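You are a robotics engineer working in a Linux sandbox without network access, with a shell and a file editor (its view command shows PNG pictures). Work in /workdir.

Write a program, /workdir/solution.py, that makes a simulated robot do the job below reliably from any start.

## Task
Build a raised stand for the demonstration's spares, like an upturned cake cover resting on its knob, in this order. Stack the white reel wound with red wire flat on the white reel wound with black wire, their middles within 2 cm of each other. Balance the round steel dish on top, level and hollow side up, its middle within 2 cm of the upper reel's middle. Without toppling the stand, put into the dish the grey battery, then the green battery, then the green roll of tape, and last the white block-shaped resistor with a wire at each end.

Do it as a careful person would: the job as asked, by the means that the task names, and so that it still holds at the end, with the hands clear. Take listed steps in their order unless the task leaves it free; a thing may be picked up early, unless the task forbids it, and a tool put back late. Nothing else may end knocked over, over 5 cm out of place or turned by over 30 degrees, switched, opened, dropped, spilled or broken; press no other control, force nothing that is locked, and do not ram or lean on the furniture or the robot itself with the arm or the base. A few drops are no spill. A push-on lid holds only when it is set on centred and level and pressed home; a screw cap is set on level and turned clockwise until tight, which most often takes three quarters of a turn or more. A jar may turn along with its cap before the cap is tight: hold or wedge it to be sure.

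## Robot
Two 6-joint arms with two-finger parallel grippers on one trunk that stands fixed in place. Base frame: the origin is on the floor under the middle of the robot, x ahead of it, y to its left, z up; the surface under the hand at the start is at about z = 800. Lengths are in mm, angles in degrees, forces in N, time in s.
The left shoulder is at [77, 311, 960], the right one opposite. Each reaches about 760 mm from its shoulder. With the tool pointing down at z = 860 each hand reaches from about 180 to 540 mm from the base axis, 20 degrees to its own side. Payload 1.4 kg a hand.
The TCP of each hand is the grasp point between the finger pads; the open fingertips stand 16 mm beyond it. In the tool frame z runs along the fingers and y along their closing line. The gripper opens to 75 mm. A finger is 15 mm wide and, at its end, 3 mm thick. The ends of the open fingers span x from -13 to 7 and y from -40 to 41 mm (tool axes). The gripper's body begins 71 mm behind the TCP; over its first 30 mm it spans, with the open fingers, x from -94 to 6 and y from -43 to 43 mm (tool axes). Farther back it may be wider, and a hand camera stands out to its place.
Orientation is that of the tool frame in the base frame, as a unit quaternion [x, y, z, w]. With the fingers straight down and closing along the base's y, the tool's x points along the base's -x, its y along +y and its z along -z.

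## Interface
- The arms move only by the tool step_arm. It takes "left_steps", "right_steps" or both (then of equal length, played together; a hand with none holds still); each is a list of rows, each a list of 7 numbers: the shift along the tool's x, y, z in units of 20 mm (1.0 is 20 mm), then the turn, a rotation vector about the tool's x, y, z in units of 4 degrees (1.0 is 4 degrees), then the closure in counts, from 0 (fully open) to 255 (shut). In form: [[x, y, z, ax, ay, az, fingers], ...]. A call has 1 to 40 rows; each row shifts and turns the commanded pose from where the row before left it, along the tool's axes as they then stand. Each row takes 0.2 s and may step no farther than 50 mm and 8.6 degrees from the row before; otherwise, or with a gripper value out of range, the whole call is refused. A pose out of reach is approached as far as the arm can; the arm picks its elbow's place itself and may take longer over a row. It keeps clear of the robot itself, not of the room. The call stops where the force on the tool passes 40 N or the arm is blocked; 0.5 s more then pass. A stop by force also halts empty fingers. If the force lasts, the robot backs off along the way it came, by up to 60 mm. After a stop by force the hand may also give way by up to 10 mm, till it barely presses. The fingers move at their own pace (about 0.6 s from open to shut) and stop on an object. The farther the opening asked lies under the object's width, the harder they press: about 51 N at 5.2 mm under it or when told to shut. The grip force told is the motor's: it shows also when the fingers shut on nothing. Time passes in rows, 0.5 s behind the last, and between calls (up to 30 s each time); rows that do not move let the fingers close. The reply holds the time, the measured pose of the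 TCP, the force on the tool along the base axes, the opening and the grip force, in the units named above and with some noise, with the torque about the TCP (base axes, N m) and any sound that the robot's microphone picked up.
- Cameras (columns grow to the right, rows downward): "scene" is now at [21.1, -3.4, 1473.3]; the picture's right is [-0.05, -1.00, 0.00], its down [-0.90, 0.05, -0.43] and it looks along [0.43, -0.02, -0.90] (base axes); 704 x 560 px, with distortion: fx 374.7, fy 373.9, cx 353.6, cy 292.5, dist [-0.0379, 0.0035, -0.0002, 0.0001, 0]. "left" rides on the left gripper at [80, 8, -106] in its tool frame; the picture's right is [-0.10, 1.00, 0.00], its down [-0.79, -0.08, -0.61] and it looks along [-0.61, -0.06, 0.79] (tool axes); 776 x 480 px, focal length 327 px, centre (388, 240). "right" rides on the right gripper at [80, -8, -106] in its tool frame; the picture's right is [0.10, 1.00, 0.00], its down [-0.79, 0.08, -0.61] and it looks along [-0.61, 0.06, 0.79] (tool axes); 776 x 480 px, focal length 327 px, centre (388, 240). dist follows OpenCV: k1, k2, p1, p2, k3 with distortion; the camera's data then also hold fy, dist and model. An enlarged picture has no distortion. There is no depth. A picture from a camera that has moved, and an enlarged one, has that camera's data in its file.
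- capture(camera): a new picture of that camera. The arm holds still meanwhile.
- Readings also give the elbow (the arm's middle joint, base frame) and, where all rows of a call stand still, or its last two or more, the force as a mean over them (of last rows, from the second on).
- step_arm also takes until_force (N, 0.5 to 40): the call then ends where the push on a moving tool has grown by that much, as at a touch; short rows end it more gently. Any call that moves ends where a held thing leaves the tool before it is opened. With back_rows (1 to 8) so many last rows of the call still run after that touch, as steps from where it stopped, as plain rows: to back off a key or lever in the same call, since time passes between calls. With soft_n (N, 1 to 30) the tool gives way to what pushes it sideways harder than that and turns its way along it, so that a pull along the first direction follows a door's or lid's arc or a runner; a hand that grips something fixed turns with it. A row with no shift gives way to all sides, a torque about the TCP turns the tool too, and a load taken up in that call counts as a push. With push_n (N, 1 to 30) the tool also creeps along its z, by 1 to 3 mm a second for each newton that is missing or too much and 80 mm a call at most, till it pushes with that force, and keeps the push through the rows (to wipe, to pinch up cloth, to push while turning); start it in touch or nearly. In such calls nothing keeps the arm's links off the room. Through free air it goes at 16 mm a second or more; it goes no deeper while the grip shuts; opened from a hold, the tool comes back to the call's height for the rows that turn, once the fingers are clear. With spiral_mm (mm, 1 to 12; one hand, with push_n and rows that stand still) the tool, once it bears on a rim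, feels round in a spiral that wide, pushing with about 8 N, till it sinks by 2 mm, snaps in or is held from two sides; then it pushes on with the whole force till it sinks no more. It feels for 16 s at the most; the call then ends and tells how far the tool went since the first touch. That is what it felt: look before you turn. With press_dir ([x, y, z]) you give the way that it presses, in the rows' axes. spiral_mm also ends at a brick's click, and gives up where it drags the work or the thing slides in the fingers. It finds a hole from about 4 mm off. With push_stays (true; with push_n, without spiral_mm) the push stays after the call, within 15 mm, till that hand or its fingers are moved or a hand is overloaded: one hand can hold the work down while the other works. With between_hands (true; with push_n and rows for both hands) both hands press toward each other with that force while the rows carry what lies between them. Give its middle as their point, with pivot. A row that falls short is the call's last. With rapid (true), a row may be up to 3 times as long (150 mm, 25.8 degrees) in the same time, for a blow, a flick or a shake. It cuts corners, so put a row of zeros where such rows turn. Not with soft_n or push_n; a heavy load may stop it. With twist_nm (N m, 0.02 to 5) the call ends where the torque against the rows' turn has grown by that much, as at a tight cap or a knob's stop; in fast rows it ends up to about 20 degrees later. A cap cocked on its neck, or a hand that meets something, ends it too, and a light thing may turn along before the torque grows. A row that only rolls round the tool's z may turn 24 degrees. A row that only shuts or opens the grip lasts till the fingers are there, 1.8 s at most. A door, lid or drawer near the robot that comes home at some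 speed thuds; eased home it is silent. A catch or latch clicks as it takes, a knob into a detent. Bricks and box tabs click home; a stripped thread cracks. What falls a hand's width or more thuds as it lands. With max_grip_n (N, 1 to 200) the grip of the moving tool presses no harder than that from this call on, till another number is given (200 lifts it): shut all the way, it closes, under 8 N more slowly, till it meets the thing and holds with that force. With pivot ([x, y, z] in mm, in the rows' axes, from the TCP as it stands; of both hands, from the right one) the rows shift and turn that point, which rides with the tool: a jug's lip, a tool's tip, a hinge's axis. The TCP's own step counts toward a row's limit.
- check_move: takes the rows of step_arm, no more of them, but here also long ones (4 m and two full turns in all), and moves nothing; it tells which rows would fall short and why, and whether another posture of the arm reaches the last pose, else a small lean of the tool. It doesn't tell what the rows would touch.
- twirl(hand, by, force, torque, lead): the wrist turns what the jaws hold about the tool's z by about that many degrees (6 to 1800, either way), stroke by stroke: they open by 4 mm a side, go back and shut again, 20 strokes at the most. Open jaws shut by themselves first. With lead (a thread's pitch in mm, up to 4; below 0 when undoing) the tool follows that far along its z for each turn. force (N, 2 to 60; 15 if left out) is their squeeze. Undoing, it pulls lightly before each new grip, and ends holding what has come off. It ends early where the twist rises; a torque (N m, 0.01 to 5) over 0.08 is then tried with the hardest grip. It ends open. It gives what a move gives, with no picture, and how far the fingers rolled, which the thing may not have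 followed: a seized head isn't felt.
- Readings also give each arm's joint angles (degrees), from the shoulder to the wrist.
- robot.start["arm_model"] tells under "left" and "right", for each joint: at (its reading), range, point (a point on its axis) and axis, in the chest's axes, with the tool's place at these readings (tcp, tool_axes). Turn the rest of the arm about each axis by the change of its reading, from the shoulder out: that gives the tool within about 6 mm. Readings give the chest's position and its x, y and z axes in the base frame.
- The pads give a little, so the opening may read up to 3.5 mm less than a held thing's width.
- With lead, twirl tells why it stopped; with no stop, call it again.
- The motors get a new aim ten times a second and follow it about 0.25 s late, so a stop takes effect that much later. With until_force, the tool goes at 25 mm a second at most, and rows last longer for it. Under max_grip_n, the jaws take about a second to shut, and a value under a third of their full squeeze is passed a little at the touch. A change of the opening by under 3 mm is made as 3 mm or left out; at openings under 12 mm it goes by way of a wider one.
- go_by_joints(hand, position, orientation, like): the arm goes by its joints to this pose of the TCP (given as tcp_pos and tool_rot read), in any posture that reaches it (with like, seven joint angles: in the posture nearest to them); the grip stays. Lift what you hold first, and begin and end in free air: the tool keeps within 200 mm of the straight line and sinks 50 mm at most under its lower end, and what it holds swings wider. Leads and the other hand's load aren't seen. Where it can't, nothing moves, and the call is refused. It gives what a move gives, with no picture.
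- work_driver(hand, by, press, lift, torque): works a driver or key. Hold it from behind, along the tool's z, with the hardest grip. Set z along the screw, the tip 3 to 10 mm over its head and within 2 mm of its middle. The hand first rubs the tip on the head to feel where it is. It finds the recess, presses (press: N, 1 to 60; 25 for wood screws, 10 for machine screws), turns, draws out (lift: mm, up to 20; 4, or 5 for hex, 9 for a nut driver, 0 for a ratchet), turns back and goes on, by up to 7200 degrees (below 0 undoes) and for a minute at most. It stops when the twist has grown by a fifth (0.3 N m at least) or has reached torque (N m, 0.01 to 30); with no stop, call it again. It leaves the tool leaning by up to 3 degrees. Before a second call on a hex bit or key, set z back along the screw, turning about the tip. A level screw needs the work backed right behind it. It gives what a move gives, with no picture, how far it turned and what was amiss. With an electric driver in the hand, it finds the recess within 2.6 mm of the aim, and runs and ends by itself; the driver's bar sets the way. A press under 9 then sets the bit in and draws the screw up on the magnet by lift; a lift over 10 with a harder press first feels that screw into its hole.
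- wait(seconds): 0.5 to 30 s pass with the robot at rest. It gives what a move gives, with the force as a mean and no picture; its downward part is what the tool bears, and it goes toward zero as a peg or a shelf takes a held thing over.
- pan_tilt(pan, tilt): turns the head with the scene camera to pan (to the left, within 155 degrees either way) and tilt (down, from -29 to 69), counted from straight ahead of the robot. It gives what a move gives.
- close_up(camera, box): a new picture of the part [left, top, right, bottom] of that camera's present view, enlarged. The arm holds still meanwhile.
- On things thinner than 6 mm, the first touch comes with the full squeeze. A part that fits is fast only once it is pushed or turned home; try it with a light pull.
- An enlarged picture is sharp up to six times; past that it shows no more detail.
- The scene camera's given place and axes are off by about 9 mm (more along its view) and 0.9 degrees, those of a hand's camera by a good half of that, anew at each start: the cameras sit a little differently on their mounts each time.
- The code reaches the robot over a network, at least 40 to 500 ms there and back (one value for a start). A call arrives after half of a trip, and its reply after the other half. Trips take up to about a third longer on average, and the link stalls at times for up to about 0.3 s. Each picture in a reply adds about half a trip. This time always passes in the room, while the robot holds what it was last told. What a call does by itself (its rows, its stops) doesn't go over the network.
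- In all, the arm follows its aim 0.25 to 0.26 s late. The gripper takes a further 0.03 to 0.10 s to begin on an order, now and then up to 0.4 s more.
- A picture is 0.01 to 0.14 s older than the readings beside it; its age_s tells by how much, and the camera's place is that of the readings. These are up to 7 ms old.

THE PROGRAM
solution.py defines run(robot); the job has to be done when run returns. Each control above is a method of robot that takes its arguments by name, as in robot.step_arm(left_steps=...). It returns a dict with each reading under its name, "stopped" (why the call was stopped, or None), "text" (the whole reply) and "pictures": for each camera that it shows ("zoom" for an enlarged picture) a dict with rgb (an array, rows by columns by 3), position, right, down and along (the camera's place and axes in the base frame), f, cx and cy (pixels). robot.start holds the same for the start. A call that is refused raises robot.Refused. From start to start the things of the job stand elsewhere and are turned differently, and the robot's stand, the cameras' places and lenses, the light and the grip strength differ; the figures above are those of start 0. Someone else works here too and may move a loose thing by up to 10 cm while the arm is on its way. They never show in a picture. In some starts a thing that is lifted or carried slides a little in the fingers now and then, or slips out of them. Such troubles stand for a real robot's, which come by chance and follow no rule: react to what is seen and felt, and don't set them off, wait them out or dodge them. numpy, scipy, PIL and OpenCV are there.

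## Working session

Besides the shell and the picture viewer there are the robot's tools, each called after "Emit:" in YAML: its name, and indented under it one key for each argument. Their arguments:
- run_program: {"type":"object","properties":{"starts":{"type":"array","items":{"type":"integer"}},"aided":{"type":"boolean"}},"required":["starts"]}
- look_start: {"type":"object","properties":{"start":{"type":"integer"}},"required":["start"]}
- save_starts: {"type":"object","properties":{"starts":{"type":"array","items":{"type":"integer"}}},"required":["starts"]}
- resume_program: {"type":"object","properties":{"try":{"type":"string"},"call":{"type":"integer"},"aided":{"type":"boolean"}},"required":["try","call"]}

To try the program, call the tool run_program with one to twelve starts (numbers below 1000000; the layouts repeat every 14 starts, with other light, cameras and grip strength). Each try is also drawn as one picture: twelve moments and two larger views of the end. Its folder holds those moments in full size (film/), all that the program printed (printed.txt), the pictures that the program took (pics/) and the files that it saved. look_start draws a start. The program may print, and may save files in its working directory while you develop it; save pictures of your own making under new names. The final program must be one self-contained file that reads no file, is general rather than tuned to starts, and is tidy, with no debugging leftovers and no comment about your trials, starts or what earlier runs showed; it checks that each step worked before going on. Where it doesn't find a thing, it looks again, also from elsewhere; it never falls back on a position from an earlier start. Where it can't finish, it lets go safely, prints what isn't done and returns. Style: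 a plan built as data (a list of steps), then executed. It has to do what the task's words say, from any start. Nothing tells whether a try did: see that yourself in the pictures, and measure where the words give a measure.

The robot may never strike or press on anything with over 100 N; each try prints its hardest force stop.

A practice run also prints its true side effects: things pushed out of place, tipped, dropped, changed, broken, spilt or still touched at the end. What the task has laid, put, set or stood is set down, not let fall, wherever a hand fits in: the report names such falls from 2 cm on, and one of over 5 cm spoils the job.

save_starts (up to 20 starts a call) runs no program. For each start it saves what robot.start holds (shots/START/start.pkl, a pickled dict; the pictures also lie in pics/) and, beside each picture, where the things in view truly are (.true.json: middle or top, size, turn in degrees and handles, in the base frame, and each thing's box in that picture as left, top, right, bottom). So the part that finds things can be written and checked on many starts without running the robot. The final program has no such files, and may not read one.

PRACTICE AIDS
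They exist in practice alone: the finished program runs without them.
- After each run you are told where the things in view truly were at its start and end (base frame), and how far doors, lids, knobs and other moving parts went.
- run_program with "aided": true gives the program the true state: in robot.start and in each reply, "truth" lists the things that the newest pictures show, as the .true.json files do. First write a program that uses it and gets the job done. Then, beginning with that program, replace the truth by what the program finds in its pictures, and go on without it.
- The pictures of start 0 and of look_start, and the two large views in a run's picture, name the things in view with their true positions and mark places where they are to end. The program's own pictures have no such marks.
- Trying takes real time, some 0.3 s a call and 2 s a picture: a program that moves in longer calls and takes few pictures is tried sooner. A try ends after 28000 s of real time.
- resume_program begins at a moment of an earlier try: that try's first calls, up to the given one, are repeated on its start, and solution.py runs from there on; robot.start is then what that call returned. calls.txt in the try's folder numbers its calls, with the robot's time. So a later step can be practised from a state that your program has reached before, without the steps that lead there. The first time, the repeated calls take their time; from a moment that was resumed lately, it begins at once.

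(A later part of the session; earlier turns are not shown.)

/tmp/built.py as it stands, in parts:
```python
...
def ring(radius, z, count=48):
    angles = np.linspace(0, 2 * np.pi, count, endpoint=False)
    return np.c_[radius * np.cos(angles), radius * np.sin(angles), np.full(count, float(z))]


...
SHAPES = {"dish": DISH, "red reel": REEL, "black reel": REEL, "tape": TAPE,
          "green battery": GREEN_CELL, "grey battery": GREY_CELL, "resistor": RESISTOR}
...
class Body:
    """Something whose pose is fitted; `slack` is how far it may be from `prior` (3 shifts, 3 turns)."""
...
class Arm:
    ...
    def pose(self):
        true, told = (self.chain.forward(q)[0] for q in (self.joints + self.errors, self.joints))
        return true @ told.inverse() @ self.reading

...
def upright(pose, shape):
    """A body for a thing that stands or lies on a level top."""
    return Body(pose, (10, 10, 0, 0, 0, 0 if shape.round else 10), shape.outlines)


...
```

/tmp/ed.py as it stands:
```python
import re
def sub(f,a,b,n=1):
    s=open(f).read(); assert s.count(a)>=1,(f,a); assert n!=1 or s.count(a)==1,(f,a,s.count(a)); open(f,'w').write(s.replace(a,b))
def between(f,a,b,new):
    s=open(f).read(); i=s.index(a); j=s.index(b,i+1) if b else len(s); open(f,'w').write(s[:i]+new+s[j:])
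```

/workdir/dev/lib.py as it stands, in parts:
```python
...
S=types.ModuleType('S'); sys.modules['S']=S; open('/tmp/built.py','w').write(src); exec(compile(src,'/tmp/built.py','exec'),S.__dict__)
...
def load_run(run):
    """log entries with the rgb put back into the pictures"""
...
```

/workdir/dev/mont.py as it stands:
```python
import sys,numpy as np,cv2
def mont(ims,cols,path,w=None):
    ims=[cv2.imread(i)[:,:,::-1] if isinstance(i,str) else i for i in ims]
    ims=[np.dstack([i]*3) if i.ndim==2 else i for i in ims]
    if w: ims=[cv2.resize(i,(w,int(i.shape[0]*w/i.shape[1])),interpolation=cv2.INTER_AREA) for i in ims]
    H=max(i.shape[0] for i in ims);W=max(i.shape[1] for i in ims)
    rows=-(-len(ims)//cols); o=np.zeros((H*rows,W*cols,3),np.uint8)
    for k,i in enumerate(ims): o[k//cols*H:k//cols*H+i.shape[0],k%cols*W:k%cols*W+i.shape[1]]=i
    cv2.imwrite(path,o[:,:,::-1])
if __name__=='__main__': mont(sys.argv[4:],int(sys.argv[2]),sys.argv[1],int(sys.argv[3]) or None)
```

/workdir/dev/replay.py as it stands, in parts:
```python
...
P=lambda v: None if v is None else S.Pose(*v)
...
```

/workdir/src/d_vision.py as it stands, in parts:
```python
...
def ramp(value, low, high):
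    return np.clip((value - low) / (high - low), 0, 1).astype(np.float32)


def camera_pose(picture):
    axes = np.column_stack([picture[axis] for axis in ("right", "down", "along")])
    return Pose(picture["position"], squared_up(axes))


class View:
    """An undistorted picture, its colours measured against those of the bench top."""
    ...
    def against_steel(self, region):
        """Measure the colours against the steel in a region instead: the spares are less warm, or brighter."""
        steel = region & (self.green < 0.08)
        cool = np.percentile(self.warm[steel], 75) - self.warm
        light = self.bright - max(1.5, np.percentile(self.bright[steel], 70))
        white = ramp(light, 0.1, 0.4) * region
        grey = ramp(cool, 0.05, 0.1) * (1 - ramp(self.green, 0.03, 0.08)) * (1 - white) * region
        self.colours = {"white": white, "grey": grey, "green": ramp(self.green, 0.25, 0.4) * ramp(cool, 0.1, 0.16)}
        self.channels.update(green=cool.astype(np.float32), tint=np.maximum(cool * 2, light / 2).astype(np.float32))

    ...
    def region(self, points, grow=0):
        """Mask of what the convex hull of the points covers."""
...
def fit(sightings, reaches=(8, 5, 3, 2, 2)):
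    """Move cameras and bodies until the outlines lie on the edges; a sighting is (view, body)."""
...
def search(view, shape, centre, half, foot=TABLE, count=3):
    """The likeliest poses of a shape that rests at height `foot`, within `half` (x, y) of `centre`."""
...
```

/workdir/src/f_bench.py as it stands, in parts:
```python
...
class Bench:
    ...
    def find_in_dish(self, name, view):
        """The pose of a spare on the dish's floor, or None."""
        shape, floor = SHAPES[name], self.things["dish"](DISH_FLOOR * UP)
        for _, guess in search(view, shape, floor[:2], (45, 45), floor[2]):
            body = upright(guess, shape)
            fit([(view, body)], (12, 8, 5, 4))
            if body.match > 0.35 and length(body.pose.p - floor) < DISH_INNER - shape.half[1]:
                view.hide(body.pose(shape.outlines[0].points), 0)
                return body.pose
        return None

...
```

```bash
cd /workdir && ./build && ./py dev/surveys.py runs/009_start{0,2,3} && cat dev/lib.py | head -80
```

```text
1593 solution.py
009_start0 grey  [ 1. -0.] | green [ 1. -0.] grey  [ 1. -1.] | tape [-0. -0.] green [ 1. -0.] grey  [ 1. -1.] | tape [-0. -0.] green [ 1. -0.] grey  [ 1. -1.] resis [ 0. -0.]
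009_start2 grey  [0. 1.] | green [-0.  0.] grey  MISSED | tape [-0. -0.] green [-0.  0.] grey  MISSED | tape [-0. -0.] green [-0.  0.] grey  MISSED resis [ 4. -0.]
009_start3 grey  [-1. -1.] | green [-0. -0.] grey  MISSED | tape [-1. -0.] green [-1. -2.] grey  MISSED resis FALSE | tape [-1. -0.] green [-1. -2.] grey  MISSED | tape [-1. -0.] green [0. 0.] grey  MISSED
import sys,glob,types,pickle,numpy as np,cv2
sys.path.insert(0,'/workdir/dev')
from mont import mont
np.set_printoptions(precision=2,suppress=True,linewidth=200)
src=''.join(open(f).read() for f in sorted(glob.glob('/workdir/src/*.py')))
S=types.ModuleType('S'); sys.modules['S']=S; open('/tmp/built.py','w').write(src); exec(compile(src,'/tmp/built.py','exec'),S.__dict__)
NAMES={'red reel':'red reel of hook-up wire','black reel':'black reel of hook-up wire','dish':'steel parts dish','tape':'insulating tape','grey battery':'grey penlight cell','green battery':'green penlight cell','resistor':'cement power resistor'}
def true_poses(tr):
    T={t['name']:t for t in tr}
    return {n:S.Pose([*T[m]['centre'][:2],T[m]['foot_top_z'][0]],S.turn([0,0,T[m]['yaw']])) for n,m in NAMES.items() if m in T}
def draw(view,bodies,im=None):
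    im=np.clip(255*(view.rgb/255.)**.7,0,255).astype(np.uint8) if im is None else im
    im[view.clear==0]//=2
    for b in bodies:
        for o in b.outlines:
            pts,e,n,vis,hit=view.edges(o,b.pose,2); px=view.project(pts)
            for p,q,v,h in zip(px,e,vis,hit):
                if v: cv2.circle(im,(int(p[0]*16),int(p[1]*16)),16,(0,255,0) if h and np.linalg.norm(p-q)<1.5 else (255,0,0),-1,cv2.LINE_AA,4)
    return im
import json,os
from PIL import Image
def load_run(run):
    """log entries with the rgb put back into the pictures"""
    L=pickle.load(open(f'{run}/log.pkl','rb'))
    files=[f for f in sorted(glob.glob(f'{run}/pics/*.png')) if not os.path.basename(f).startswith('000_')]
    metas=[(f,json.load(open(f[:-4]+'.json'))) for f in files]
    k=0
    for i,(c,a,r) in enumerate(L):
        if c in('capture','close_up'):
            for cam,p in r['pictures'].items():
                while not metas[k][0].endswith(cam+'.png'): k+=1
                p['file']=metas[k][0]; p['rgb']=np.array(Image.open(metas[k][0]).convert('RGB')); k+=1
    return L
def last_reading(L,i):
    while 't' not in L[i][2] or 'left_tcp_pos' not in L[i][2]: i-=1
    return L[i][2]
class Dummy:
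    def __init__(s,start): s.start=start
```

View /tmp/m1.png

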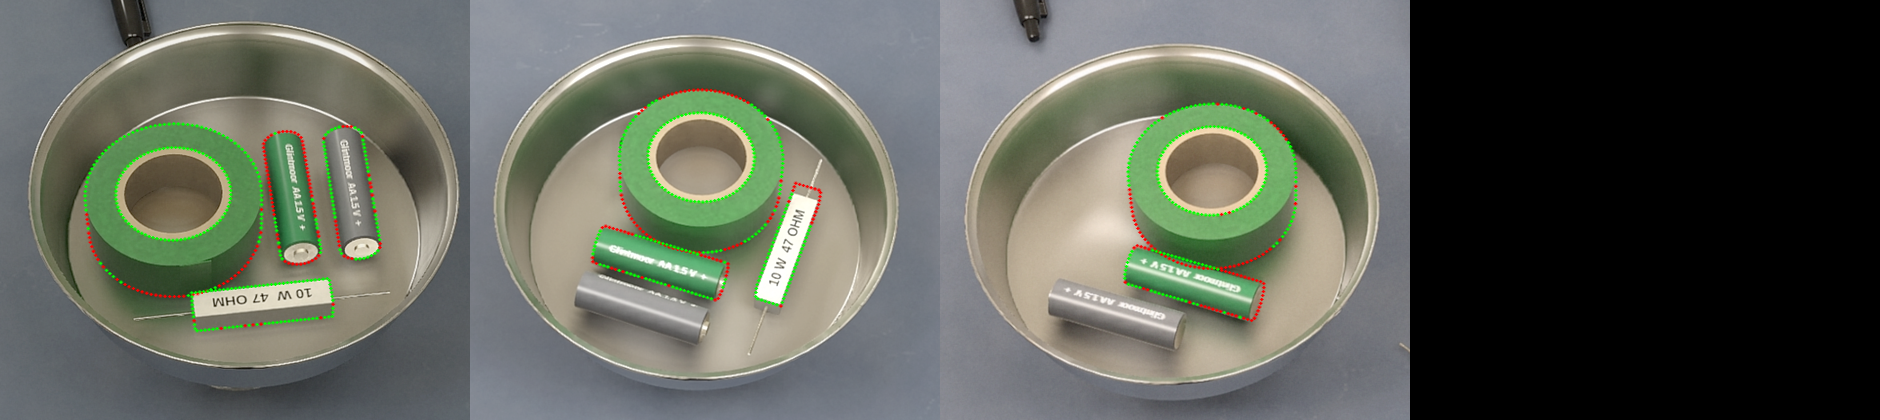

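```bash
cd /workdir && cat > dev/dishdiag.py <<'EOF'
from replay import *
ims=[]
for run in sys.argv[1:]:
    L=load_run(run); last=None
    for i,(c,a,r) in enumerate(L):
        if c=='map' and 'dish' in r['things'] and r['things']['dish'][0][2]>840: last=i
    i=last; r=L[i][2]
    th={n:P(v) for n,v in r['things'].items()}
    he=P(r['head_error']); j=i-1
    while L[j-1][0]=='close_up': j-=1
    p=L[j+3][2]['pictures']['zoom']; v=S.View(p,S.Body(S.camera_pose(p)@he))
    v.against_steel(v.region(th['dish'](S.ring(70,42))))
    fl=th['dish'](S.DISH_FLOOR*S.UP)
    for n in ['grey battery','resistor']:
        for sc,g in S.search(v,S.SHAPES[n],fl[:2],(45,45),fl[2]):
            b=S.upright(g,S.SHAPES[n]); S.fit([(v,b)],(12,8,5,4)); print(run,n,round(sc,2),(g.p-fl)[:2],g.yaw,round(b.match,2),(b.pose.p-fl)[:2])
    for im in (v.colours['grey'],v.colours['white'],v.channels['tint']*2+.3):
        ims.append(np.dstack([np.clip(im*255,0,255).astype(np.uint8)]*3)[60:480,120:590])
mont(ims,3,'/tmp/m1.png')
EOF
./py dev/dishdiag.py runs/009_start{0,2,3}
```

```text
runs/009_start0 grey battery 0.75 [ 14.  -38.5] 9.999999999999998 0.89 [ 11.8  -38.57]
runs/009_start0 grey battery 0.31 [ 44. -25.] 40.0 0.13 [ 44.21 -25.44]
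runs/009_start0 resistor 0.81 [-33.  -6.] 100.0 0.85 [-34.73  -6.39]
runs/009_start0 resistor 0.34 [82.5 28.5] 119.99999999999999 0.08 [81.31 30.81]
runs/009_start0 resistor 0.32 [-12. -42.] 89.99999999999999 0.11 [-15.04 -41.4 ]
runs/009_start2 grey battery 0.84 [-40.   21.5] 59.99999999999999 0.86 [-34.97  19.61]
runs/009_start2 resistor 0.85 [ -7.5 -34.5] 160.0 0.81 [ -6.17 -35.23]
runs/009_start3 grey battery 0.87 [-40.   21.5] 59.99999999999999 0.2 [-39.43  21.63]
runs/009_start3 resistor 0.32 [81.  31.5] 119.99999999999999 0.14 [77.57 30.18]
runs/009_start3 resistor 0.31 [-4.5 13.5] 50.00000000000001 0.13 [-4.96 14.59]
```

View /tmp/m1.png

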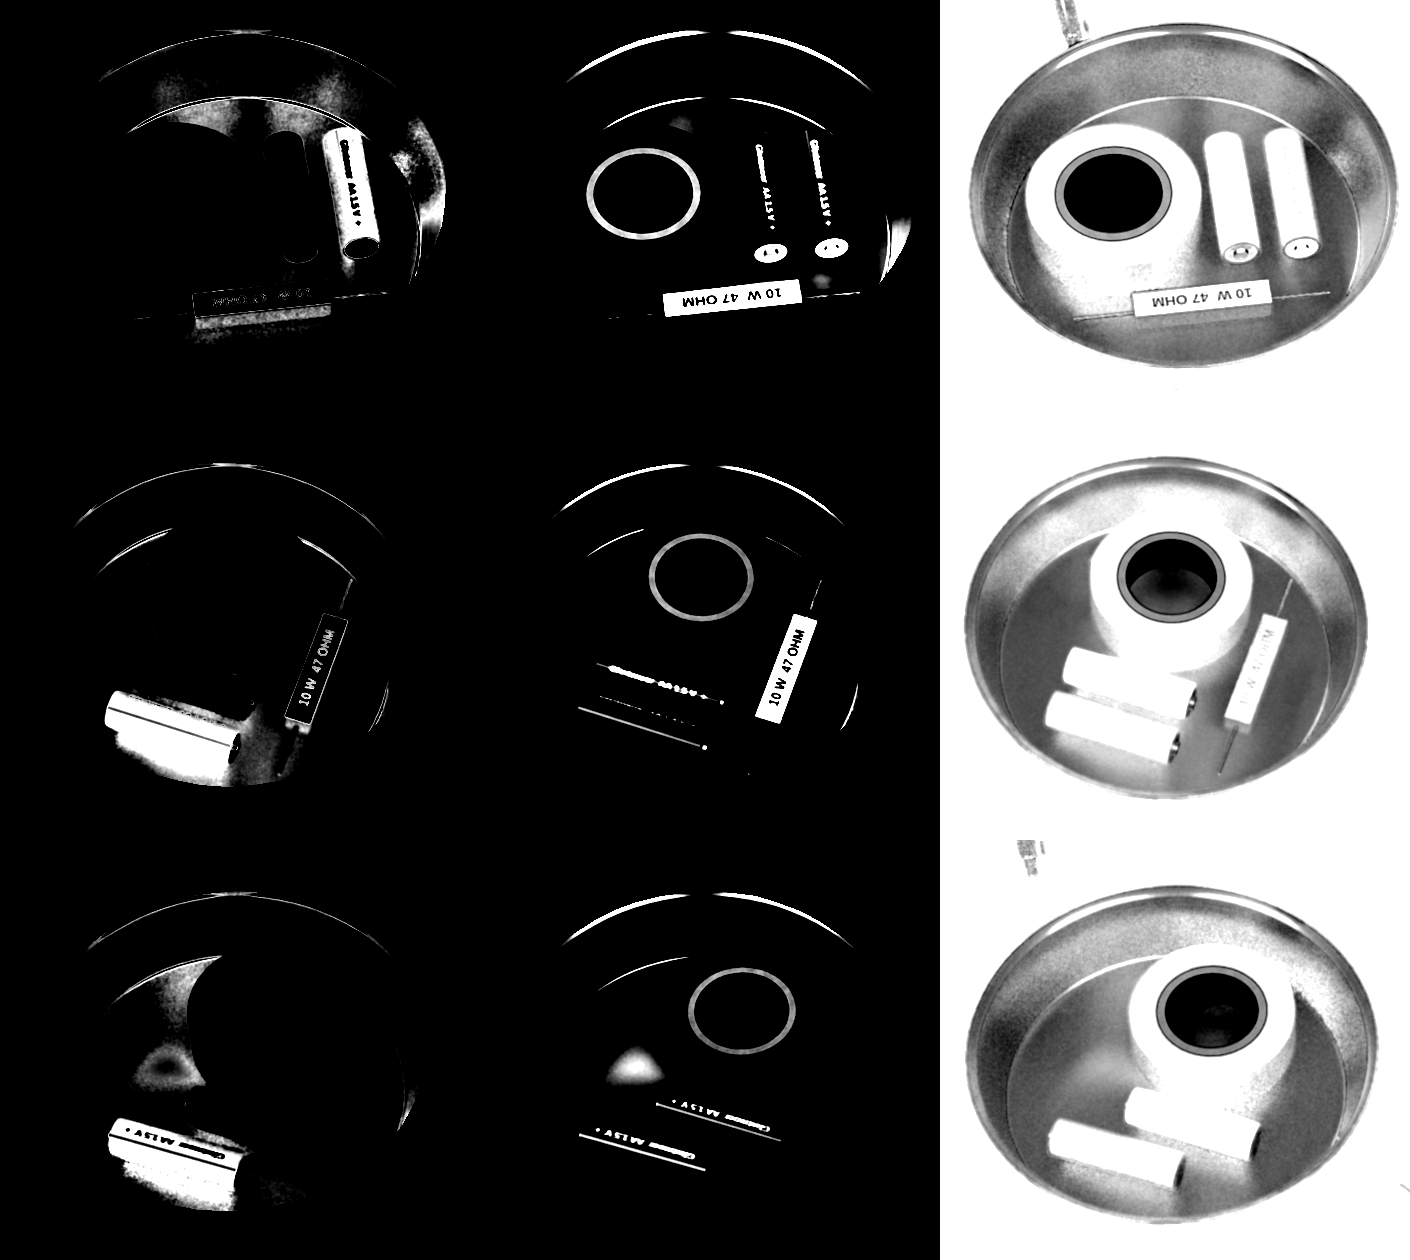

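```bash
cd /workdir && ./py - <<'EOF'
from ed import *
sub('src/d_vision.py','grey = ramp(cool, 0.05, 0.1)','grey = ramp(cool, 0.07, 0.18)')
sub('src/f_bench.py','''        for _, guess in search(view, shape, floor[:2], (45, 45), floor[2]):
            body = upright(guess, shape)
            fit([(view, body)], (12, 8, 5, 4))
            if body.match > 0.35 and length''','''        for score, guess in search(view, shape, floor[:2], (45, 45), floor[2]):
            body = upright(guess, shape)
            fit([(view, body)], (12, 8, 5, 4))
            if body.match > 0.35 and score + body.match > 1 and length''')
EOF
./py dev/surveys.py runs/009_start{0,2,3}; ./py dev/dishdiag.py runs/009_start{0,2,3}
```

```text
009_start0 grey  [ 1. -0.] | green [ 1. -0.] grey  [ 1. -1.] | tape [-0. -0.] green [ 1. -0.] grey  [ 1. -1.] | tape [-0. -0.] green [ 1. -0.] grey  [ 1. -1.] resis [ 0. -0.]
009_start2 grey  [0. 1.] | green [-0.  0.] grey  [0. 1.] | tape [-0. -0.] green [-0.  0.] grey  [0. 1.] | tape [-0. -0.] green [-0.  0.] grey  [0. 1.] resis [ 4. -0.]
009_start3 grey  [-0. -0.] | green [-0. -0.] grey  [0. 1.] | tape [-1. -0.] green [-1. -2.] grey  [0. 1.] | tape [-1. -0.] green [-1. -2.] grey  [-1. -1.] | tape [-1. -0.] green [0. 0.] grey  [-1. -1.]
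runs/009_start0 grey battery 0.79 [ 14.  -38.5] 9.999999999999998 0.89 [ 11.8  -38.57]
runs/009_start0 resistor 0.81 [-33.  -6.] 100.0 0.85 [-34.73  -6.39]
runs/009_start0 resistor 0.34 [82.5 28.5] 119.99999999999999 0.08 [81.31 30.81]
runs/009_start0 resistor 0.32 [-12. -42.] 89.99999999999999 0.11 [-15.04 -41.4 ]
runs/009_start2 grey battery 0.89 [-37.   21.5] 70.0 0.86 [-34.95  19.67]
runs/009_start2 resistor 0.85 [ -7.5 -34.5] 160.0 0.81 [ -6.17 -35.23]
runs/009_start3 grey battery 0.79 [-35.5  21.5] 70.0 0.76 [-33.2   20.63]
runs/009_start3 resistor 0.32 [81.  31.5] 119.99999999999999 0.14 [77.57 30.18]
runs/009_start3 resistor 0.31 [-4.5 13.5] 50.00000000000001 0.13 [-4.96 14.59]
```

```bash
cd /workdir && ./build
```

```text
1593 solution.py
```

Emit:
run_program:
  starts: [3,5,1,4,10,13]
  aided: true

```text
start 3: the program ran to its end; ended at 366 s after 289 calls; force stops 0; side effects: power resistor was dropped, not set down; cement power resistor was let fall 13 cm into its place; picture: runs/010_start3/film.png
truly, at the start (base frame, mm): red reel of hook-up wire middle [431.0, 399.0, 812.0], turned 19.0 degrees; black reel of hook-up wire middle [438.0, 35.0, 812.0], turned 168.0 degrees; steel parts dish middle [437.0, 162.0, 821.0], turned -93.0 degrees; grey penlight cell middle [533.0, -286.0, 807.0], turned 54.0 degrees; green penlight cell middle [328.0, -122.0, 807.0], turned 129.0 degrees; insulating tape middle [545.0, -5.0, 809.0], turned 46.0 degrees; cement power resistor middle [399.0, -87.0, 804.0], turned -133.0 degrees; calculator plus key middle [591.0, -160.0, 816.0], slid to -0.0 (shut 0.0, open 2.0); calculator equals key middle [591.0, -137.0, 816.0], slid to -0.0 (shut 0.0, open 2.0); black meter lead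 plug middle [656.0, -337.0, 840.0], turned -90.0 degrees; calculator minus key middle [614.0, -160.0, 816.0], slid to -0.0 (shut 0.0, open 2.0); red meter lead plug middle [656.0, -363.0, 840.0], turned -90.0 degrees; calculator zero key middle [591.0, -114.0, 816.0], slid to -0.0 (shut 0.0, open 2.0); calculator three key middle [614.0, -137.0, 816.0], slid to -0.0 (shut 0.0, open 2.0); calculator times key middle [636.0, -160.0, 816.0], slid to -0.0 (shut 0.0, open 2.0); calculator two key middle [614.0, -114.0, 816.0], slid to -0.0 (shut 0.0, open 2.0)
truly, at the end (base frame, mm): red reel of hook-up wire middle [439.0, 34.0, 836.0], turned -32.0 degrees; black reel of hook-up wire middle [438.0, 35.0, 812.0], turned 168.0 degrees; steel parts dish middle [441.0, 32.0, 869.0], turned -108.0 degrees; grey penlight cell middle [405.0, 52.0, 869.0], turned 71.0 degrees; green penlight cell middle [328.0, -122.0, 807.0], turned 129.0 degrees; insulating tape middle [503.0, 302.0, 809.0], turned 96.0 degrees; cement power resistor middle [400.0, -85.0, 804.0], turned -132.0 degrees
truly, parts that move: calculator plus key slides from 0 (shut) to 2 (open) mm: -0 at the start, -0 to -0 on the way, -0 at the end; calculator equals key slides from 0 (shut) to 2 (open) mm: -0 at the start, -0 to -0 on the way, -0 at the end; calculator minus key slides from 0 (shut) to 2 (open) mm: -0 at the start, -0 to -0 on the way, -0 at the end; calculator zero key slides from 0 (shut) to 2 (open) mm: -0 at the start, -0 to -0 on the way, -0 at the end; calculator three key slides from 0 (shut) to 2 (open) mm: -0 at the start, -0 to -0 on the way, -0 at the end; calculator times key slides from 0 (shut) to 2 (open) mm: -0 at the start, -0 to -0 on the way, -0 at the end; calculator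 two key slides from 0 (shut) to 2 (open) mm: -0 at the start, -0 to -0 on the way, -0 at the end; pen click button slides from 0 (shut) to 6 (open) mm: -0 at the start, -0 to -0 on the way, -0 at the end
d [-0.3 -0.1 -1. ] | true [405.0, 52.0, 869.0] tilt 7 yaw 71.0
Trying to put the grey battery into the dish: the grey battery isn't in the hand
[266 342s] SOUND heard: thud
[274 342s] SURVEY 0.9s
[274 342s] CHOOSE ('grey battery', 'dish') ('right', 'yaw 48 lean 34 side -0', 'room 10') 0.7s
[276 351s]   sight right grey battery fix [0. 0. 0. 0. 0. 0.] [!grey ]
Trying to put the grey battery into the dish: the grey battery isn't where it was
[289 360s] SURVEY 3.1s
Not done: put the grey battery into the dish; put the green battery into the dish; put the tape into the dish; put the resistor into the dish
dish | true [441.0, 32.0, 869.0] tilt 0 yaw -108.0
red reel | true [439.0, 34.0, 836.0] tilt 0 yaw -32.0
black reel | true [438.0, 35.0, 812.0] tilt 0 yaw 168.0
tape | true [503.0, 302.0, 809.0] tilt 0 yaw 96.0
green battery | true [328.0, -122.0, 807.0] tilt 0 yaw 129.0
grey battery | true [405.0, 52.0, 869.0] tilt 7 yaw 71.0
resistor | true [400.0, -85.0, 804.0] tilt 0 yaw -132.0



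                                                                                                                                                                                                                                                                                                                                                                                                                                                                                                                                                                                                                                                                                                                                                                                                                                                                                                                                                                                                                                                                                                                                                                                                                                                                                                                                                                                                                                                                                                                                                            
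.

start 5: the program ran to its end; ended at 282 s after 234 calls; force stops 0; side effects: none; picture: runs/010_start5/film.png
truly, at the start (base frame, mm): red reel of hook-up wire middle [412.0, 273.0, 812.0], turned 156.0 degrees; black reel of hook-up wire middle [406.0, -65.0, 812.0], turned -134.0 degrees; steel parts dish middle [420.0, 118.0, 821.0], turned -91.0 degrees; grey penlight cell middle [357.0, -271.0, 807.0], turned 27.0 degrees; green penlight cell middle [299.0, -341.0, 807.0], turned -83.0 degrees; insulating tape middle [448.0, -178.0, 809.0], turned -120.0 degrees; cement power resistor middle [335.0, -180.0, 804.0], turned -115.0 degrees; red supply lead middle [611.0, 338.0, 814.0]; black supply lead middle [645.0, 304.0, 815.0]; red lead alligator clip middle [588.0, 123.0, 803.0], turned -104.0 degrees; pen click button middle [541.0, 51.0, 804.0], slid to -0.0 (shut 0.0, open 6.0); black lead alligator clip middle [650.0, 126.0, 803.0], turned -98.0 degrees; ballpoint pen middle [608.0, 66.0, 811.0], turned -167.0 degrees; ten-way switch block middle [670.0, 93.0, 810.0], turned -90.0 degrees; calculator clear key middle [541.0, -141.0, 816.0], slid to -0.0 (shut 0.0, open 2.0); calculator zero key middle [541.0, -164.0, 816.0], slid to -0.0 (shut 0.0, open 2.0)
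truly, at the end (base frame, mm): black reel of hook-up wire middle [406.0, -65.0, 812.0], turned -134.0 degrees; steel parts dish middle [410.0, -66.0, 869.0], turned -95.0 degrees; grey penlight cell middle [419.0, -105.0, 869.0], turned 3.0 degrees; green penlight cell middle [299.0, -341.0, 807.0], turned -83.0 degrees; insulating tape middle [448.0, -178.0, 809.0], turned -120.0 degrees; cement power resistor middle [335.0, -180.0, 804.0], turned -115.0 degrees; red meter lead plug middle [606.0, -413.0, 840.0], turned -90.0 degrees; red meter lead middle [620.0, -592.0, 806.0]; black meter lead plug middle [606.0, -387.0, 840.0], turned -90.0 degrees; black meter lead middle [626.0, -594.0, 806.0]
truly, parts that move: pen click button slides from 0 (shut) to 6 (open) mm: -0 at the start, -0 to -0 on the way, -0 at the end; calculator clear key slides from 0 (shut) to 2 (open) mm: -0 at the start, -0 to -0 on the way, -0 at the end; calculator zero key slides from 0 (shut) to 2 (open) mm: -0 at the start, -0 to -0 on the way, -0 at the end; calculator equals key slides from 0 (shut) to 2 (open) mm: -0 at the start, -0 to -0 on the way, -0 at the end; calculator plus key slides from 0 (shut) to 2 (open) mm: -0 at the start, -0 to -0 on the way, -0 at the end; calculator one key slides from 0 (shut) to 2 (open) mm: -0 at the start, -0 to -0 on the way, -0 at the end; calculator two key slides from 0 (shut) to 2 (open) mm: -0 at the start, -0 to -0 on the way, -0 at the end; calculator three key slides from 0 (shut) to 2 (open) mm: -0 at the start, -0 to -0 on the way, -0 at the end
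-0.7  0. ] lead [ -4.6  -0.5 -16.7]
Trying to put the grey battery into the dish: a finger met something at the grey battery
[221 260s] SURVEY 0.8s
[221 260s] CHOOSE ('grey battery', 'dish') ('right', 'yaw 88 lean 16 side -7', 'room 16') 0.7s
[223 269s]   sight right grey battery fix [ 0.4  0.4  1.3  0.2 -0.   0. ] [!grey  tape:1.0 resis:0.8 dish:1.0]
Trying to put the grey battery into the dish: the grey battery isn't where it was
[234 278s] SURVEY 2.8s
Not done: put the grey battery into the dish; put the green battery into the dish; put the tape into the dish; put the resistor into the dish
dish | true [410.0, -66.0, 869.0] tilt 0 yaw -95.0
red reel | true [409.0, -65.0, 836.0] tilt 0 yaw 145.0
black reel | true [406.0, -65.0, 812.0] tilt 0 yaw -134.0
tape | true [448.0, -178.0, 809.0] tilt 0 yaw -120.0
green battery | true [299.0, -341.0, 807.0] tilt 0 yaw -83.0
grey battery | true [419.0, -105.0, 869.0] tilt 3 yaw 3.0
resistor | true [335.0, -180.0, 804.0] tilt 0 yaw -115.0



                                                                                                                                                                                                                                                                                                                                                                                                                                                                                                                                                                                                                                                                                                                                                                                                                                                                                                                                                                                                                                                                                                                                                                                                                                                                                                                                                                                                                                                           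                                                                                                 
.

start 1: the program ran to its end; ended at 403 s after 260 calls; force stops 0; side effects: none; picture: runs/010_start1/film.png
truly, at the start (base frame, mm): red reel of hook-up wire middle [471.0, 292.0, 812.0], turned -160.0 degrees; black reel of hook-up wire middle [430.0, -30.0, 812.0], turned -90.0 degrees; steel parts dish middle [457.0, 108.0, 821.0], turned 84.0 degrees; grey penlight cell middle [494.0, -283.0, 807.0], turned 80.0 degrees; green penlight cell middle [399.0, -391.0, 807.0], turned 100.0 degrees; insulating tape middle [498.0, -115.0, 809.0], turned 77.0 degrees; cement power resistor middle [376.0, -92.0, 804.0], turned -97.0 degrees; calculator clear key middle [591.0, -141.0, 816.0], slid to -0.0 (shut 0.0, open 2.0); calculator zero key middle [591.0, -164.0, 816.0], slid to -0.0 (shut 0.0, open 2.0); calculator equals key middle [591.0, -187.0, 816.0], slid to -0.0 (shut 0.0, open 2.0); calculator plus key middle [591.0, -210.0, 816.0], slid to -0.0 (shut 0.0, open 2.0); red supply lead middle [661.0, 338.0, 814.0]; calculator one key middle [614.0, -141.0, 816.0], slid to -0.0 (shut 0.0, open 2.0); calculator two key middle [614.0, -164.0, 816.0], slid to -0.0 (shut 0.0, open 2.0); calculator three key middle [614.0, -187.0, 816.0], slid to -0.0 (shut 0.0, open 2.0); calculator minus key middle [614.0, -210.0, 816.0], slid to -0.0 (shut 0.0, open 2.0)
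truly, at the end (base frame, mm): red reel of hook-up wire middle [432.0, -32.0, 836.0], turned 160.0 degrees; black reel of hook-up wire middle [430.0, -30.0, 812.0], turned -90.0 degrees; steel parts dish middle [431.0, -33.0, 869.0], turned 66.0 degrees; grey penlight cell middle [397.0, -13.0, 869.0], turned 66.0 degrees; green penlight cell middle [399.0, -391.0, 807.0], turned 100.0 degrees; insulating tape middle [498.0, -115.0, 809.0], turned 77.0 degrees; cement power resistor middle [371.0, -188.0, 804.0], turned -159.0 degrees
truly, parts that move: calculator clear key slides from 0 (shut) to 2 (open) mm: -0 at the start, -0 to -0 on the way, -0 at the end; calculator zero key slides from 0 (shut) to 2 (open) mm: -0 at the start, -0 to -0 on the way, -0 at the end; calculator equals key slides from 0 (shut) to 2 (open) mm: -0 at the start, -0 to -0 on the way, -0 at the end; calculator plus key slides from 0 (shut) to 2 (open) mm: -0 at the start, -0 to -0 on the way, -0 at the end; calculator one key slides from 0 (shut) to 2 (open) mm: -0 at the start, -0 to -0 on the way, -0 at the end; calculator two key slides from 0 (shut) to 2 (open) mm: -0 at the start, -0 to -0 on the way, -0 at the end; calculator three key slides from 0 (shut) to 2 (open) mm: -0 at the start, -0 to -0 on the way, -0 at the end; calculator minus key slides from 0 (shut) to 2 (open) mm: -0 at the start, -0 to -0 on the way, -0 at the end
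 0.   0.2  0.2 -0.  -0.  -0. ] [!grey  dish:1.0 tape:1.0]
Trying to put the grey battery into the dish: the grey battery isn't where it was
[247 374s] SURVEY 2.7s
[247 374s] CHOOSE ('grey battery', 'dish') ('right', 'yaw 20 lean 22 side 0', 'room 9') 0.8s
[249 387s]   sight right grey battery fix [-0.3 -0.1  0.   0.   0.  -0. ] [!grey  dish:0.9 tape:1.0]
Trying to put the grey battery into the dish: the grey battery isn't where it was
[260 396s] SURVEY 2.6s
Not done: put the grey battery into the dish; put the green battery into the dish; put the tape into the dish; put the resistor into the dish
dish | true [431.0, -33.0, 869.0] tilt 0 yaw 66.0
red reel | true [432.0, -32.0, 836.0] tilt 0 yaw 160.0
black reel | true [430.0, -30.0, 812.0] tilt 0 yaw -90.0
tape | true [498.0, -115.0, 809.0] tilt 0 yaw 77.0
green battery | true [399.0, -391.0, 807.0] tilt 0 yaw 100.0
grey battery | true [397.0, -13.0, 869.0] tilt 10 yaw 66.0
resistor | true [371.0, -188.0, 804.0] tilt 0 yaw -159.0



                                                                                                                                                                                                                                                                                                                                                                                                                                                                                                                                                                                                                                                                                                                                                                                                                                                                                                                                                                                                                                                                                                                                                                                                                                                                                                                                                                                                                                                           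                                                                                                 
.

start 4: the program ran to its end; ended at 560 s after 347 calls; force stops 0; side effects: key plus was pressed out of turn; picture: runs/010_start4/film.png
truly, at the start (base frame, mm): red reel of hook-up wire middle [431.0, 256.0, 812.0], turned -31.0 degrees; black reel of hook-up wire middle [406.0, -73.0, 812.0], turned -128.0 degrees; steel parts dish middle [408.0, 111.0, 821.0], turned -90.0 degrees; grey penlight cell middle [421.0, -146.0, 807.0], turned -165.0 degrees; green penlight cell middle [380.0, -364.0, 807.0], turned -95.0 degrees; insulating tape middle [529.0, -185.0, 809.0], turned 0.0 degrees; cement power resistor middle [339.0, -248.0, 804.0], turned -39.0 degrees; calculator clear key middle [591.0, -140.0, 816.0], slid to -0.0 (shut 0.0, open 2.0); calculator zero key middle [591.0, -163.0, 816.0], slid to -0.0 (shut 0.0, open 2.0); calculator equals key middle [591.0, -186.0, 816.0], slid to -0.0 (shut 0.0, open 2.0); calculator plus key middle [591.0, -209.0, 816.0], slid to -0.0 (shut 0.0, open 2.0); red supply lead middle [661.0, 338.0, 814.0]; calculator one key middle [614.0, -140.0, 816.0], slid to -0.0 (shut 0.0, open 2.0); calculator two key middle [614.0, -163.0, 816.0], slid to -0.0 (shut 0.0, open 2.0); calculator three key middle [614.0, -186.0, 816.0], slid to -0.0 (shut 0.0, open 2.0); calculator minus key middle [614.0, -209.0, 816.0], slid to -0.0 (shut 0.0, open 2.0)
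truly, at the end (base frame, mm): red reel of hook-up wire middle [407.0, -74.0, 836.0], turned -71.0 degrees; black reel of hook-up wire middle [406.0, -73.0, 812.0], turned -128.0 degrees; steel parts dish middle [409.0, -76.0, 869.0], turned -122.0 degrees; grey penlight cell middle [414.0, -123.0, 869.0], turned -173.0 degrees; green penlight cell middle [416.0, -93.0, 869.0], turned 3.0 degrees; insulating tape middle [412.0, -50.0, 871.0], turned 53.0 degrees; cement power resistor middle [373.0, -82.0, 866.0], turned 98.0 degrees
truly, parts that move: calculator clear key slides from 0 (shut) to 2 (open) mm: -0 at the start, -0 to -0 on the way, -0 at the end; calculator zero key slides from 0 (shut) to 2 (open) mm: -0 at the start, -0 to -0 on the way, -0 at the end; calculator equals key slides from 0 (shut) to 2 (open) mm: -0 at the start, -0 to -0 on the way, -0 at the end; calculator plus key slides from 0 (shut) to 2 (open) mm: -0 at the start, -0 to 2 on the way, -0 at the end; calculator one key slides from 0 (shut) to 2 (open) mm: -0 at the start, -0 to -0 on the way, -0 at the end; calculator two key slides from 0 (shut) to 2 (open) mm: -0 at the start, -0 to -0 on the way, -0 at the end; calculator three key slides from 0 (shut) to 2 (open) mm: -0 at the start, -0 to -0 on the way, -0 at the end; calculator minus key slides from 0 (shut) to 2 (open) mm: -0 at the start, -0 to -0 on the way, -0 at the end
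 0.   0. ] at [371.  -83.2 885.5] tilt 0.3 | true [374.0, -81.0, 887.0] tilt 1 yaw 97.0 RELERR [ 0.2  1.7 -1.5]
[335 533s]   sight right dish fix [-0.3  0.4  0.6  0.2  0.2  0. ] [dish:0.9] load 0.79 d[0. 0. 0. 0. 0. 0.] at [370.3 -83.4 877. ] tilt 0.6 | true [374.0, -81.0, 878.0] tilt 1 yaw 97.0 RELERR [-0.6  2.  -1. ]
[337 537s]   grip right (16,) 16.0 moved [ 0.5 -0.4 -0.4] | true [373.0, -82.0, 866.0] tilt 0 yaw 99.0
[347 549s] SURVEY 7.1s
[347 549s]   map resistor [371.1 -84.2 866.5] yaw 96 tilt 0.0 | true [373.0, -82.0, 866.0] tilt 0 yaw 98.0
The stand is built and the spares are in the dish.
dish | true [409.0, -76.0, 869.0] tilt 0 yaw -122.0
red reel | true [407.0, -74.0, 836.0] tilt 0 yaw -71.0
black reel | true [406.0, -73.0, 812.0] tilt 0 yaw -128.0
tape | true [412.0, -50.0, 871.0] tilt 0 yaw 53.0
green battery | true [416.0, -93.0, 869.0] tilt 4 yaw 3.0
grey battery | true [414.0, -123.0, 869.0] tilt 83 yaw -173.0
resistor | true [373.0, -82.0, 866.0] tilt 0 yaw 98.0



                                                                                                                                                                                                                                                                                                                                                                                                                                                                                                                                                                                                                                                                                                                                                                                                                                                                                                                                                                                                                                                                                                                                                                                                                                                                                                                                                                                                                                                           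                                                                                                 
.

start 10: the program ran to its end; ended at 383 s after 289 calls; force stops 0; side effects: key plus was pressed out of turn; picture: runs/010_start10/film.png
truly, at the start (base frame, mm): red reel of hook-up wire middle [476.0, 383.0, 812.0], turned 125.0 degrees; black reel of hook-up wire middle [417.0, 29.0, 812.0], turned 25.0 degrees; steel parts dish middle [400.0, 162.0, 821.0], turned 95.0 degrees; grey penlight cell middle [422.0, -262.0, 807.0], turned 87.0 degrees; green penlight cell middle [397.0, -144.0, 807.0], turned -54.0 degrees; insulating tape middle [492.0, -102.0, 809.0], turned 58.0 degrees; cement power resistor middle [383.0, -42.0, 804.0], turned 16.0 degrees; calculator plus key middle [591.0, -160.0, 816.0], slid to -0.0 (shut 0.0, open 2.0); calculator equals key middle [591.0, -137.0, 816.0], slid to -0.0 (shut 0.0, open 2.0); calculator minus key middle [614.0, -160.0, 816.0], slid to -0.0 (shut 0.0, open 2.0); black meter lead plug middle [656.0, -337.0, 840.0], turned -90.0 degrees; red meter lead plug middle [656.0, -363.0, 840.0], turned -90.0 degrees; calculator zero key middle [591.0, -114.0, 816.0], slid to -0.0 (shut 0.0, open 2.0); calculator three key middle [614.0, -137.0, 816.0], slid to -0.0 (shut 0.0, open 2.0); calculator times key middle [636.0, -160.0, 816.0], slid to -0.0 (shut 0.0, open 2.0); calculator two key middle [614.0, -114.0, 816.0], slid to -0.0 (shut 0.0, open 2.0)
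truly, at the end (base frame, mm): red reel of hook-up wire middle [418.0, 27.0, 836.0], turned 77.0 degrees; black reel of hook-up wire middle [417.0, 29.0, 812.0], turned 25.0 degrees; steel parts dish middle [419.0, 26.0, 869.0], turned 75.0 degrees; grey penlight cell middle [384.0, 45.0, 869.0], turned 72.0 degrees; green penlight cell middle [397.0, -144.0, 807.0], turned -54.0 degrees; insulating tape middle [492.0, -102.0, 809.0], turned 58.0 degrees; cement power resistor middle [489.0, 262.0, 804.0], turned -6.0 degrees
truly, parts that move: calculator plus key slides from 0 (shut) to 2 (open) mm: -0 at the start, -0 to 2 on the way, -0 at the end; calculator equals key slides from 0 (shut) to 2 (open) mm: -0 at the start, -0 to 0.1 on the way, -0 at the end; calculator minus key slides from 0 (shut) to 2 (open) mm: -0 at the start, -0 to -0 on the way, -0 at the end; calculator zero key slides from 0 (shut) to 2 (open) mm: -0 at the start, -0 to -0 on the way, -0 at the end; calculator three key slides from 0 (shut) to 2 (open) mm: -0 at the start, -0 to -0 on the way, -0 at the end; calculator times key slides from 0 (shut) to 2 (open) mm: -0 at the start, -0 to -0 on the way, -0 at the end; calculator two key slides from 0 (shut) to 2 (open) mm: -0 at the start, -0 to -0 on the way, -0 at the end; calculator clear key slides from 0 (shut) to 2 (open) mm: -0 at the start, -0 to -0 on the way, -0 at the end
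') 0.7s
[270 360s]   sight right grey battery fix [ 3.  -0.4 -1.3 -0.2 -0.3 -0.3] [grey :0.5 tape:1.0 green:1.0 dish:1.0]
[272 363s]   sight right grey battery fix [-1.8 -0.6 -0.5 -0.1  0.2  0.3] [grey :0.5 tape:1.0 green:1.0]
[274 366s] SOUND heard: click
[278 370s]   settle TOUCH [-6.4 -1.5 18.1] -> [ 1.2  1.6  4.1  0.2 -0.6  0.2] lead [ -3.6  -1.3 -14. ]
Trying to put the grey battery into the dish: a finger met something at the grey battery
[289 380s] SURVEY 0.9s
Not done: put the grey battery into the dish; put the green battery into the dish; put the tape into the dish; put the resistor into the dish
dish | true [419.0, 26.0, 869.0] tilt 0 yaw 75.0
red reel | true [418.0, 27.0, 836.0] tilt 0 yaw 77.0
black reel | true [417.0, 29.0, 812.0] tilt 0 yaw 25.0
tape | true [492.0, -102.0, 809.0] tilt 0 yaw 58.0
green battery | true [397.0, -144.0, 807.0] tilt 0 yaw -54.0
grey battery | true [384.0, 45.0, 869.0] tilt 0 yaw 72.0
resistor | true [489.0, 262.0, 804.0] tilt 0 yaw -6.0



                                                                                                                                                                                                                                                                                                                                                                                                                                                                                                                                                                                                                                                                                                                                                                                                                                                                                                                                                                                                                                                                                                                                                                                                                                                                                                                                                                                                                                                           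                                                                                                 
.

start 13: the program ran to its end; ended at 286 s after 278 calls; force stops 0; side effects: none; picture: runs/010_start13/film.png
truly, at the start (base frame, mm): red reel of hook-up wire middle [441.0, 335.0, 812.0], turned 169.0 degrees; black reel of hook-up wire middle [483.0, -22.0, 812.0], turned 45.0 degrees; steel parts dish middle [511.0, 166.0, 821.0], turned -113.0 degrees; grey penlight cell middle [593.0, -261.0, 807.0], turned -26.0 degrees; green penlight cell middle [447.0, -325.0, 807.0], turned -147.0 degrees; insulating tape middle [559.0, -123.0, 809.0], turned -10.0 degrees; cement power resistor middle [422.0, -72.0, 804.0], turned 96.0 degrees; calculator plus key middle [641.0, -160.0, 816.0], slid to -0.0 (shut 0.0, open 2.0); calculator equals key middle [641.0, -137.0, 816.0], slid to -0.0 (shut 0.0, open 2.0); calculator minus key middle [664.0, -160.0, 816.0], slid to -0.0 (shut 0.0, open 2.0); calculator zero key middle [641.0, -114.0, 816.0], slid to -0.0 (shut 0.0, open 2.0); black meter lead plug middle [706.0, -337.0, 840.0], turned -90.0 degrees; red meter lead plug middle [706.0, -363.0, 840.0], turned -90.0 degrees; calculator three key middle [664.0, -137.0, 816.0], slid to -0.0 (shut 0.0, open 2.0); calculator times key middle [686.0, -160.0, 816.0], slid to -0.0 (shut 0.0, open 2.0); calculator clear key middle [641.0, -91.0, 816.0], slid to -0.0 (shut 0.0, open 2.0)
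truly, at the end (base frame, mm): red reel of hook-up wire middle [484.0, -23.0, 836.0], turned 127.0 degrees; black reel of hook-up wire middle [483.0, -22.0, 812.0], turned 45.0 degrees; steel parts dish middle [485.0, -25.0, 869.0], turned -117.0 degrees; grey penlight cell middle [451.0, 0.0, 869.0], turned 63.0 degrees; green penlight cell middle [447.0, -325.0, 807.0], turned -147.0 degrees; insulating tape middle [499.0, -186.0, 809.0], turned -14.0 degrees; cement power resistor middle [495.0, -398.0, 804.0], turned -13.0 degrees
truly, parts that move: calculator plus key slides from 0 (shut) to 2 (open) mm: -0 at the start, -0 to -0 on the way, -0 at the end; calculator equals key slides from 0 (shut) to 2 (open) mm: -0 at the start, -0 to -0 on the way, -0 at the end; calculator minus key slides from 0 (shut) to 2 (open) mm: -0 at the start, -0 to -0 on the way, -0 at the end; calculator zero key slides from 0 (shut) to 2 (open) mm: -0 at the start, -0 to -0 on the way, -0 at the end; calculator three key slides from 0 (shut) to 2 (open) mm: -0 at the start, -0 to -0 on the way, -0 at the end; calculator times key slides from 0 (shut) to 2 (open) mm: -0 at the start, -0 to -0 on the way, -0 at the end; calculator clear key slides from 0 (shut) to 2 (open) mm: -0 at the start, -0 to -0 on the way, -0 at the end; pen click button slides from 0 (shut) to 6 (open) mm: -0 at the start, -0 to -0 on the way, -0 at the end
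HOOSE ('grey battery', 'dish') None 0.1s
Trying to put the grey battery into the dish: no hand can get at the grey battery
[262 272s] SURVEY 0.9s
[262 272s] CHOOSE ('grey battery', 'dish') None 0.1s
Trying to put the grey battery into the dish: no hand can get at the grey battery
[270 272s] SURVEY 0.8s
[270 272s] CHOOSE ('grey battery', 'dish') None 0.1s
Trying to put the grey battery into the dish: no hand can get at the grey battery
[278 272s] SURVEY 0.9s
Not done: put the grey battery into the dish; put the green battery into the dish; put the tape into the dish; put the resistor into the dish
dish | true [485.0, -25.0, 869.0] tilt 0 yaw -117.0
red reel | true [484.0, -23.0, 836.0] tilt 0 yaw 127.0
black reel | true [483.0, -22.0, 812.0] tilt 0 yaw 45.0
tape | true [499.0, -186.0, 809.0] tilt 0 yaw -14.0
green battery | true [447.0, -325.0, 807.0] tilt 0 yaw -147.0
grey battery | true [451.0, 0.0, 869.0] tilt 27 yaw 63.0
resistor | true [495.0, -398.0, 804.0] tilt 0 yaw -13.0



                                                                                                                                                                                                                                                                                                                                                                                                                                                                                                                                                                                                                                                                                                                                                                                                                                                                                                                                                                                                                                                                                                                                                                                                                                                                                                                                                                                                                                                           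                                                                                                 
.
```

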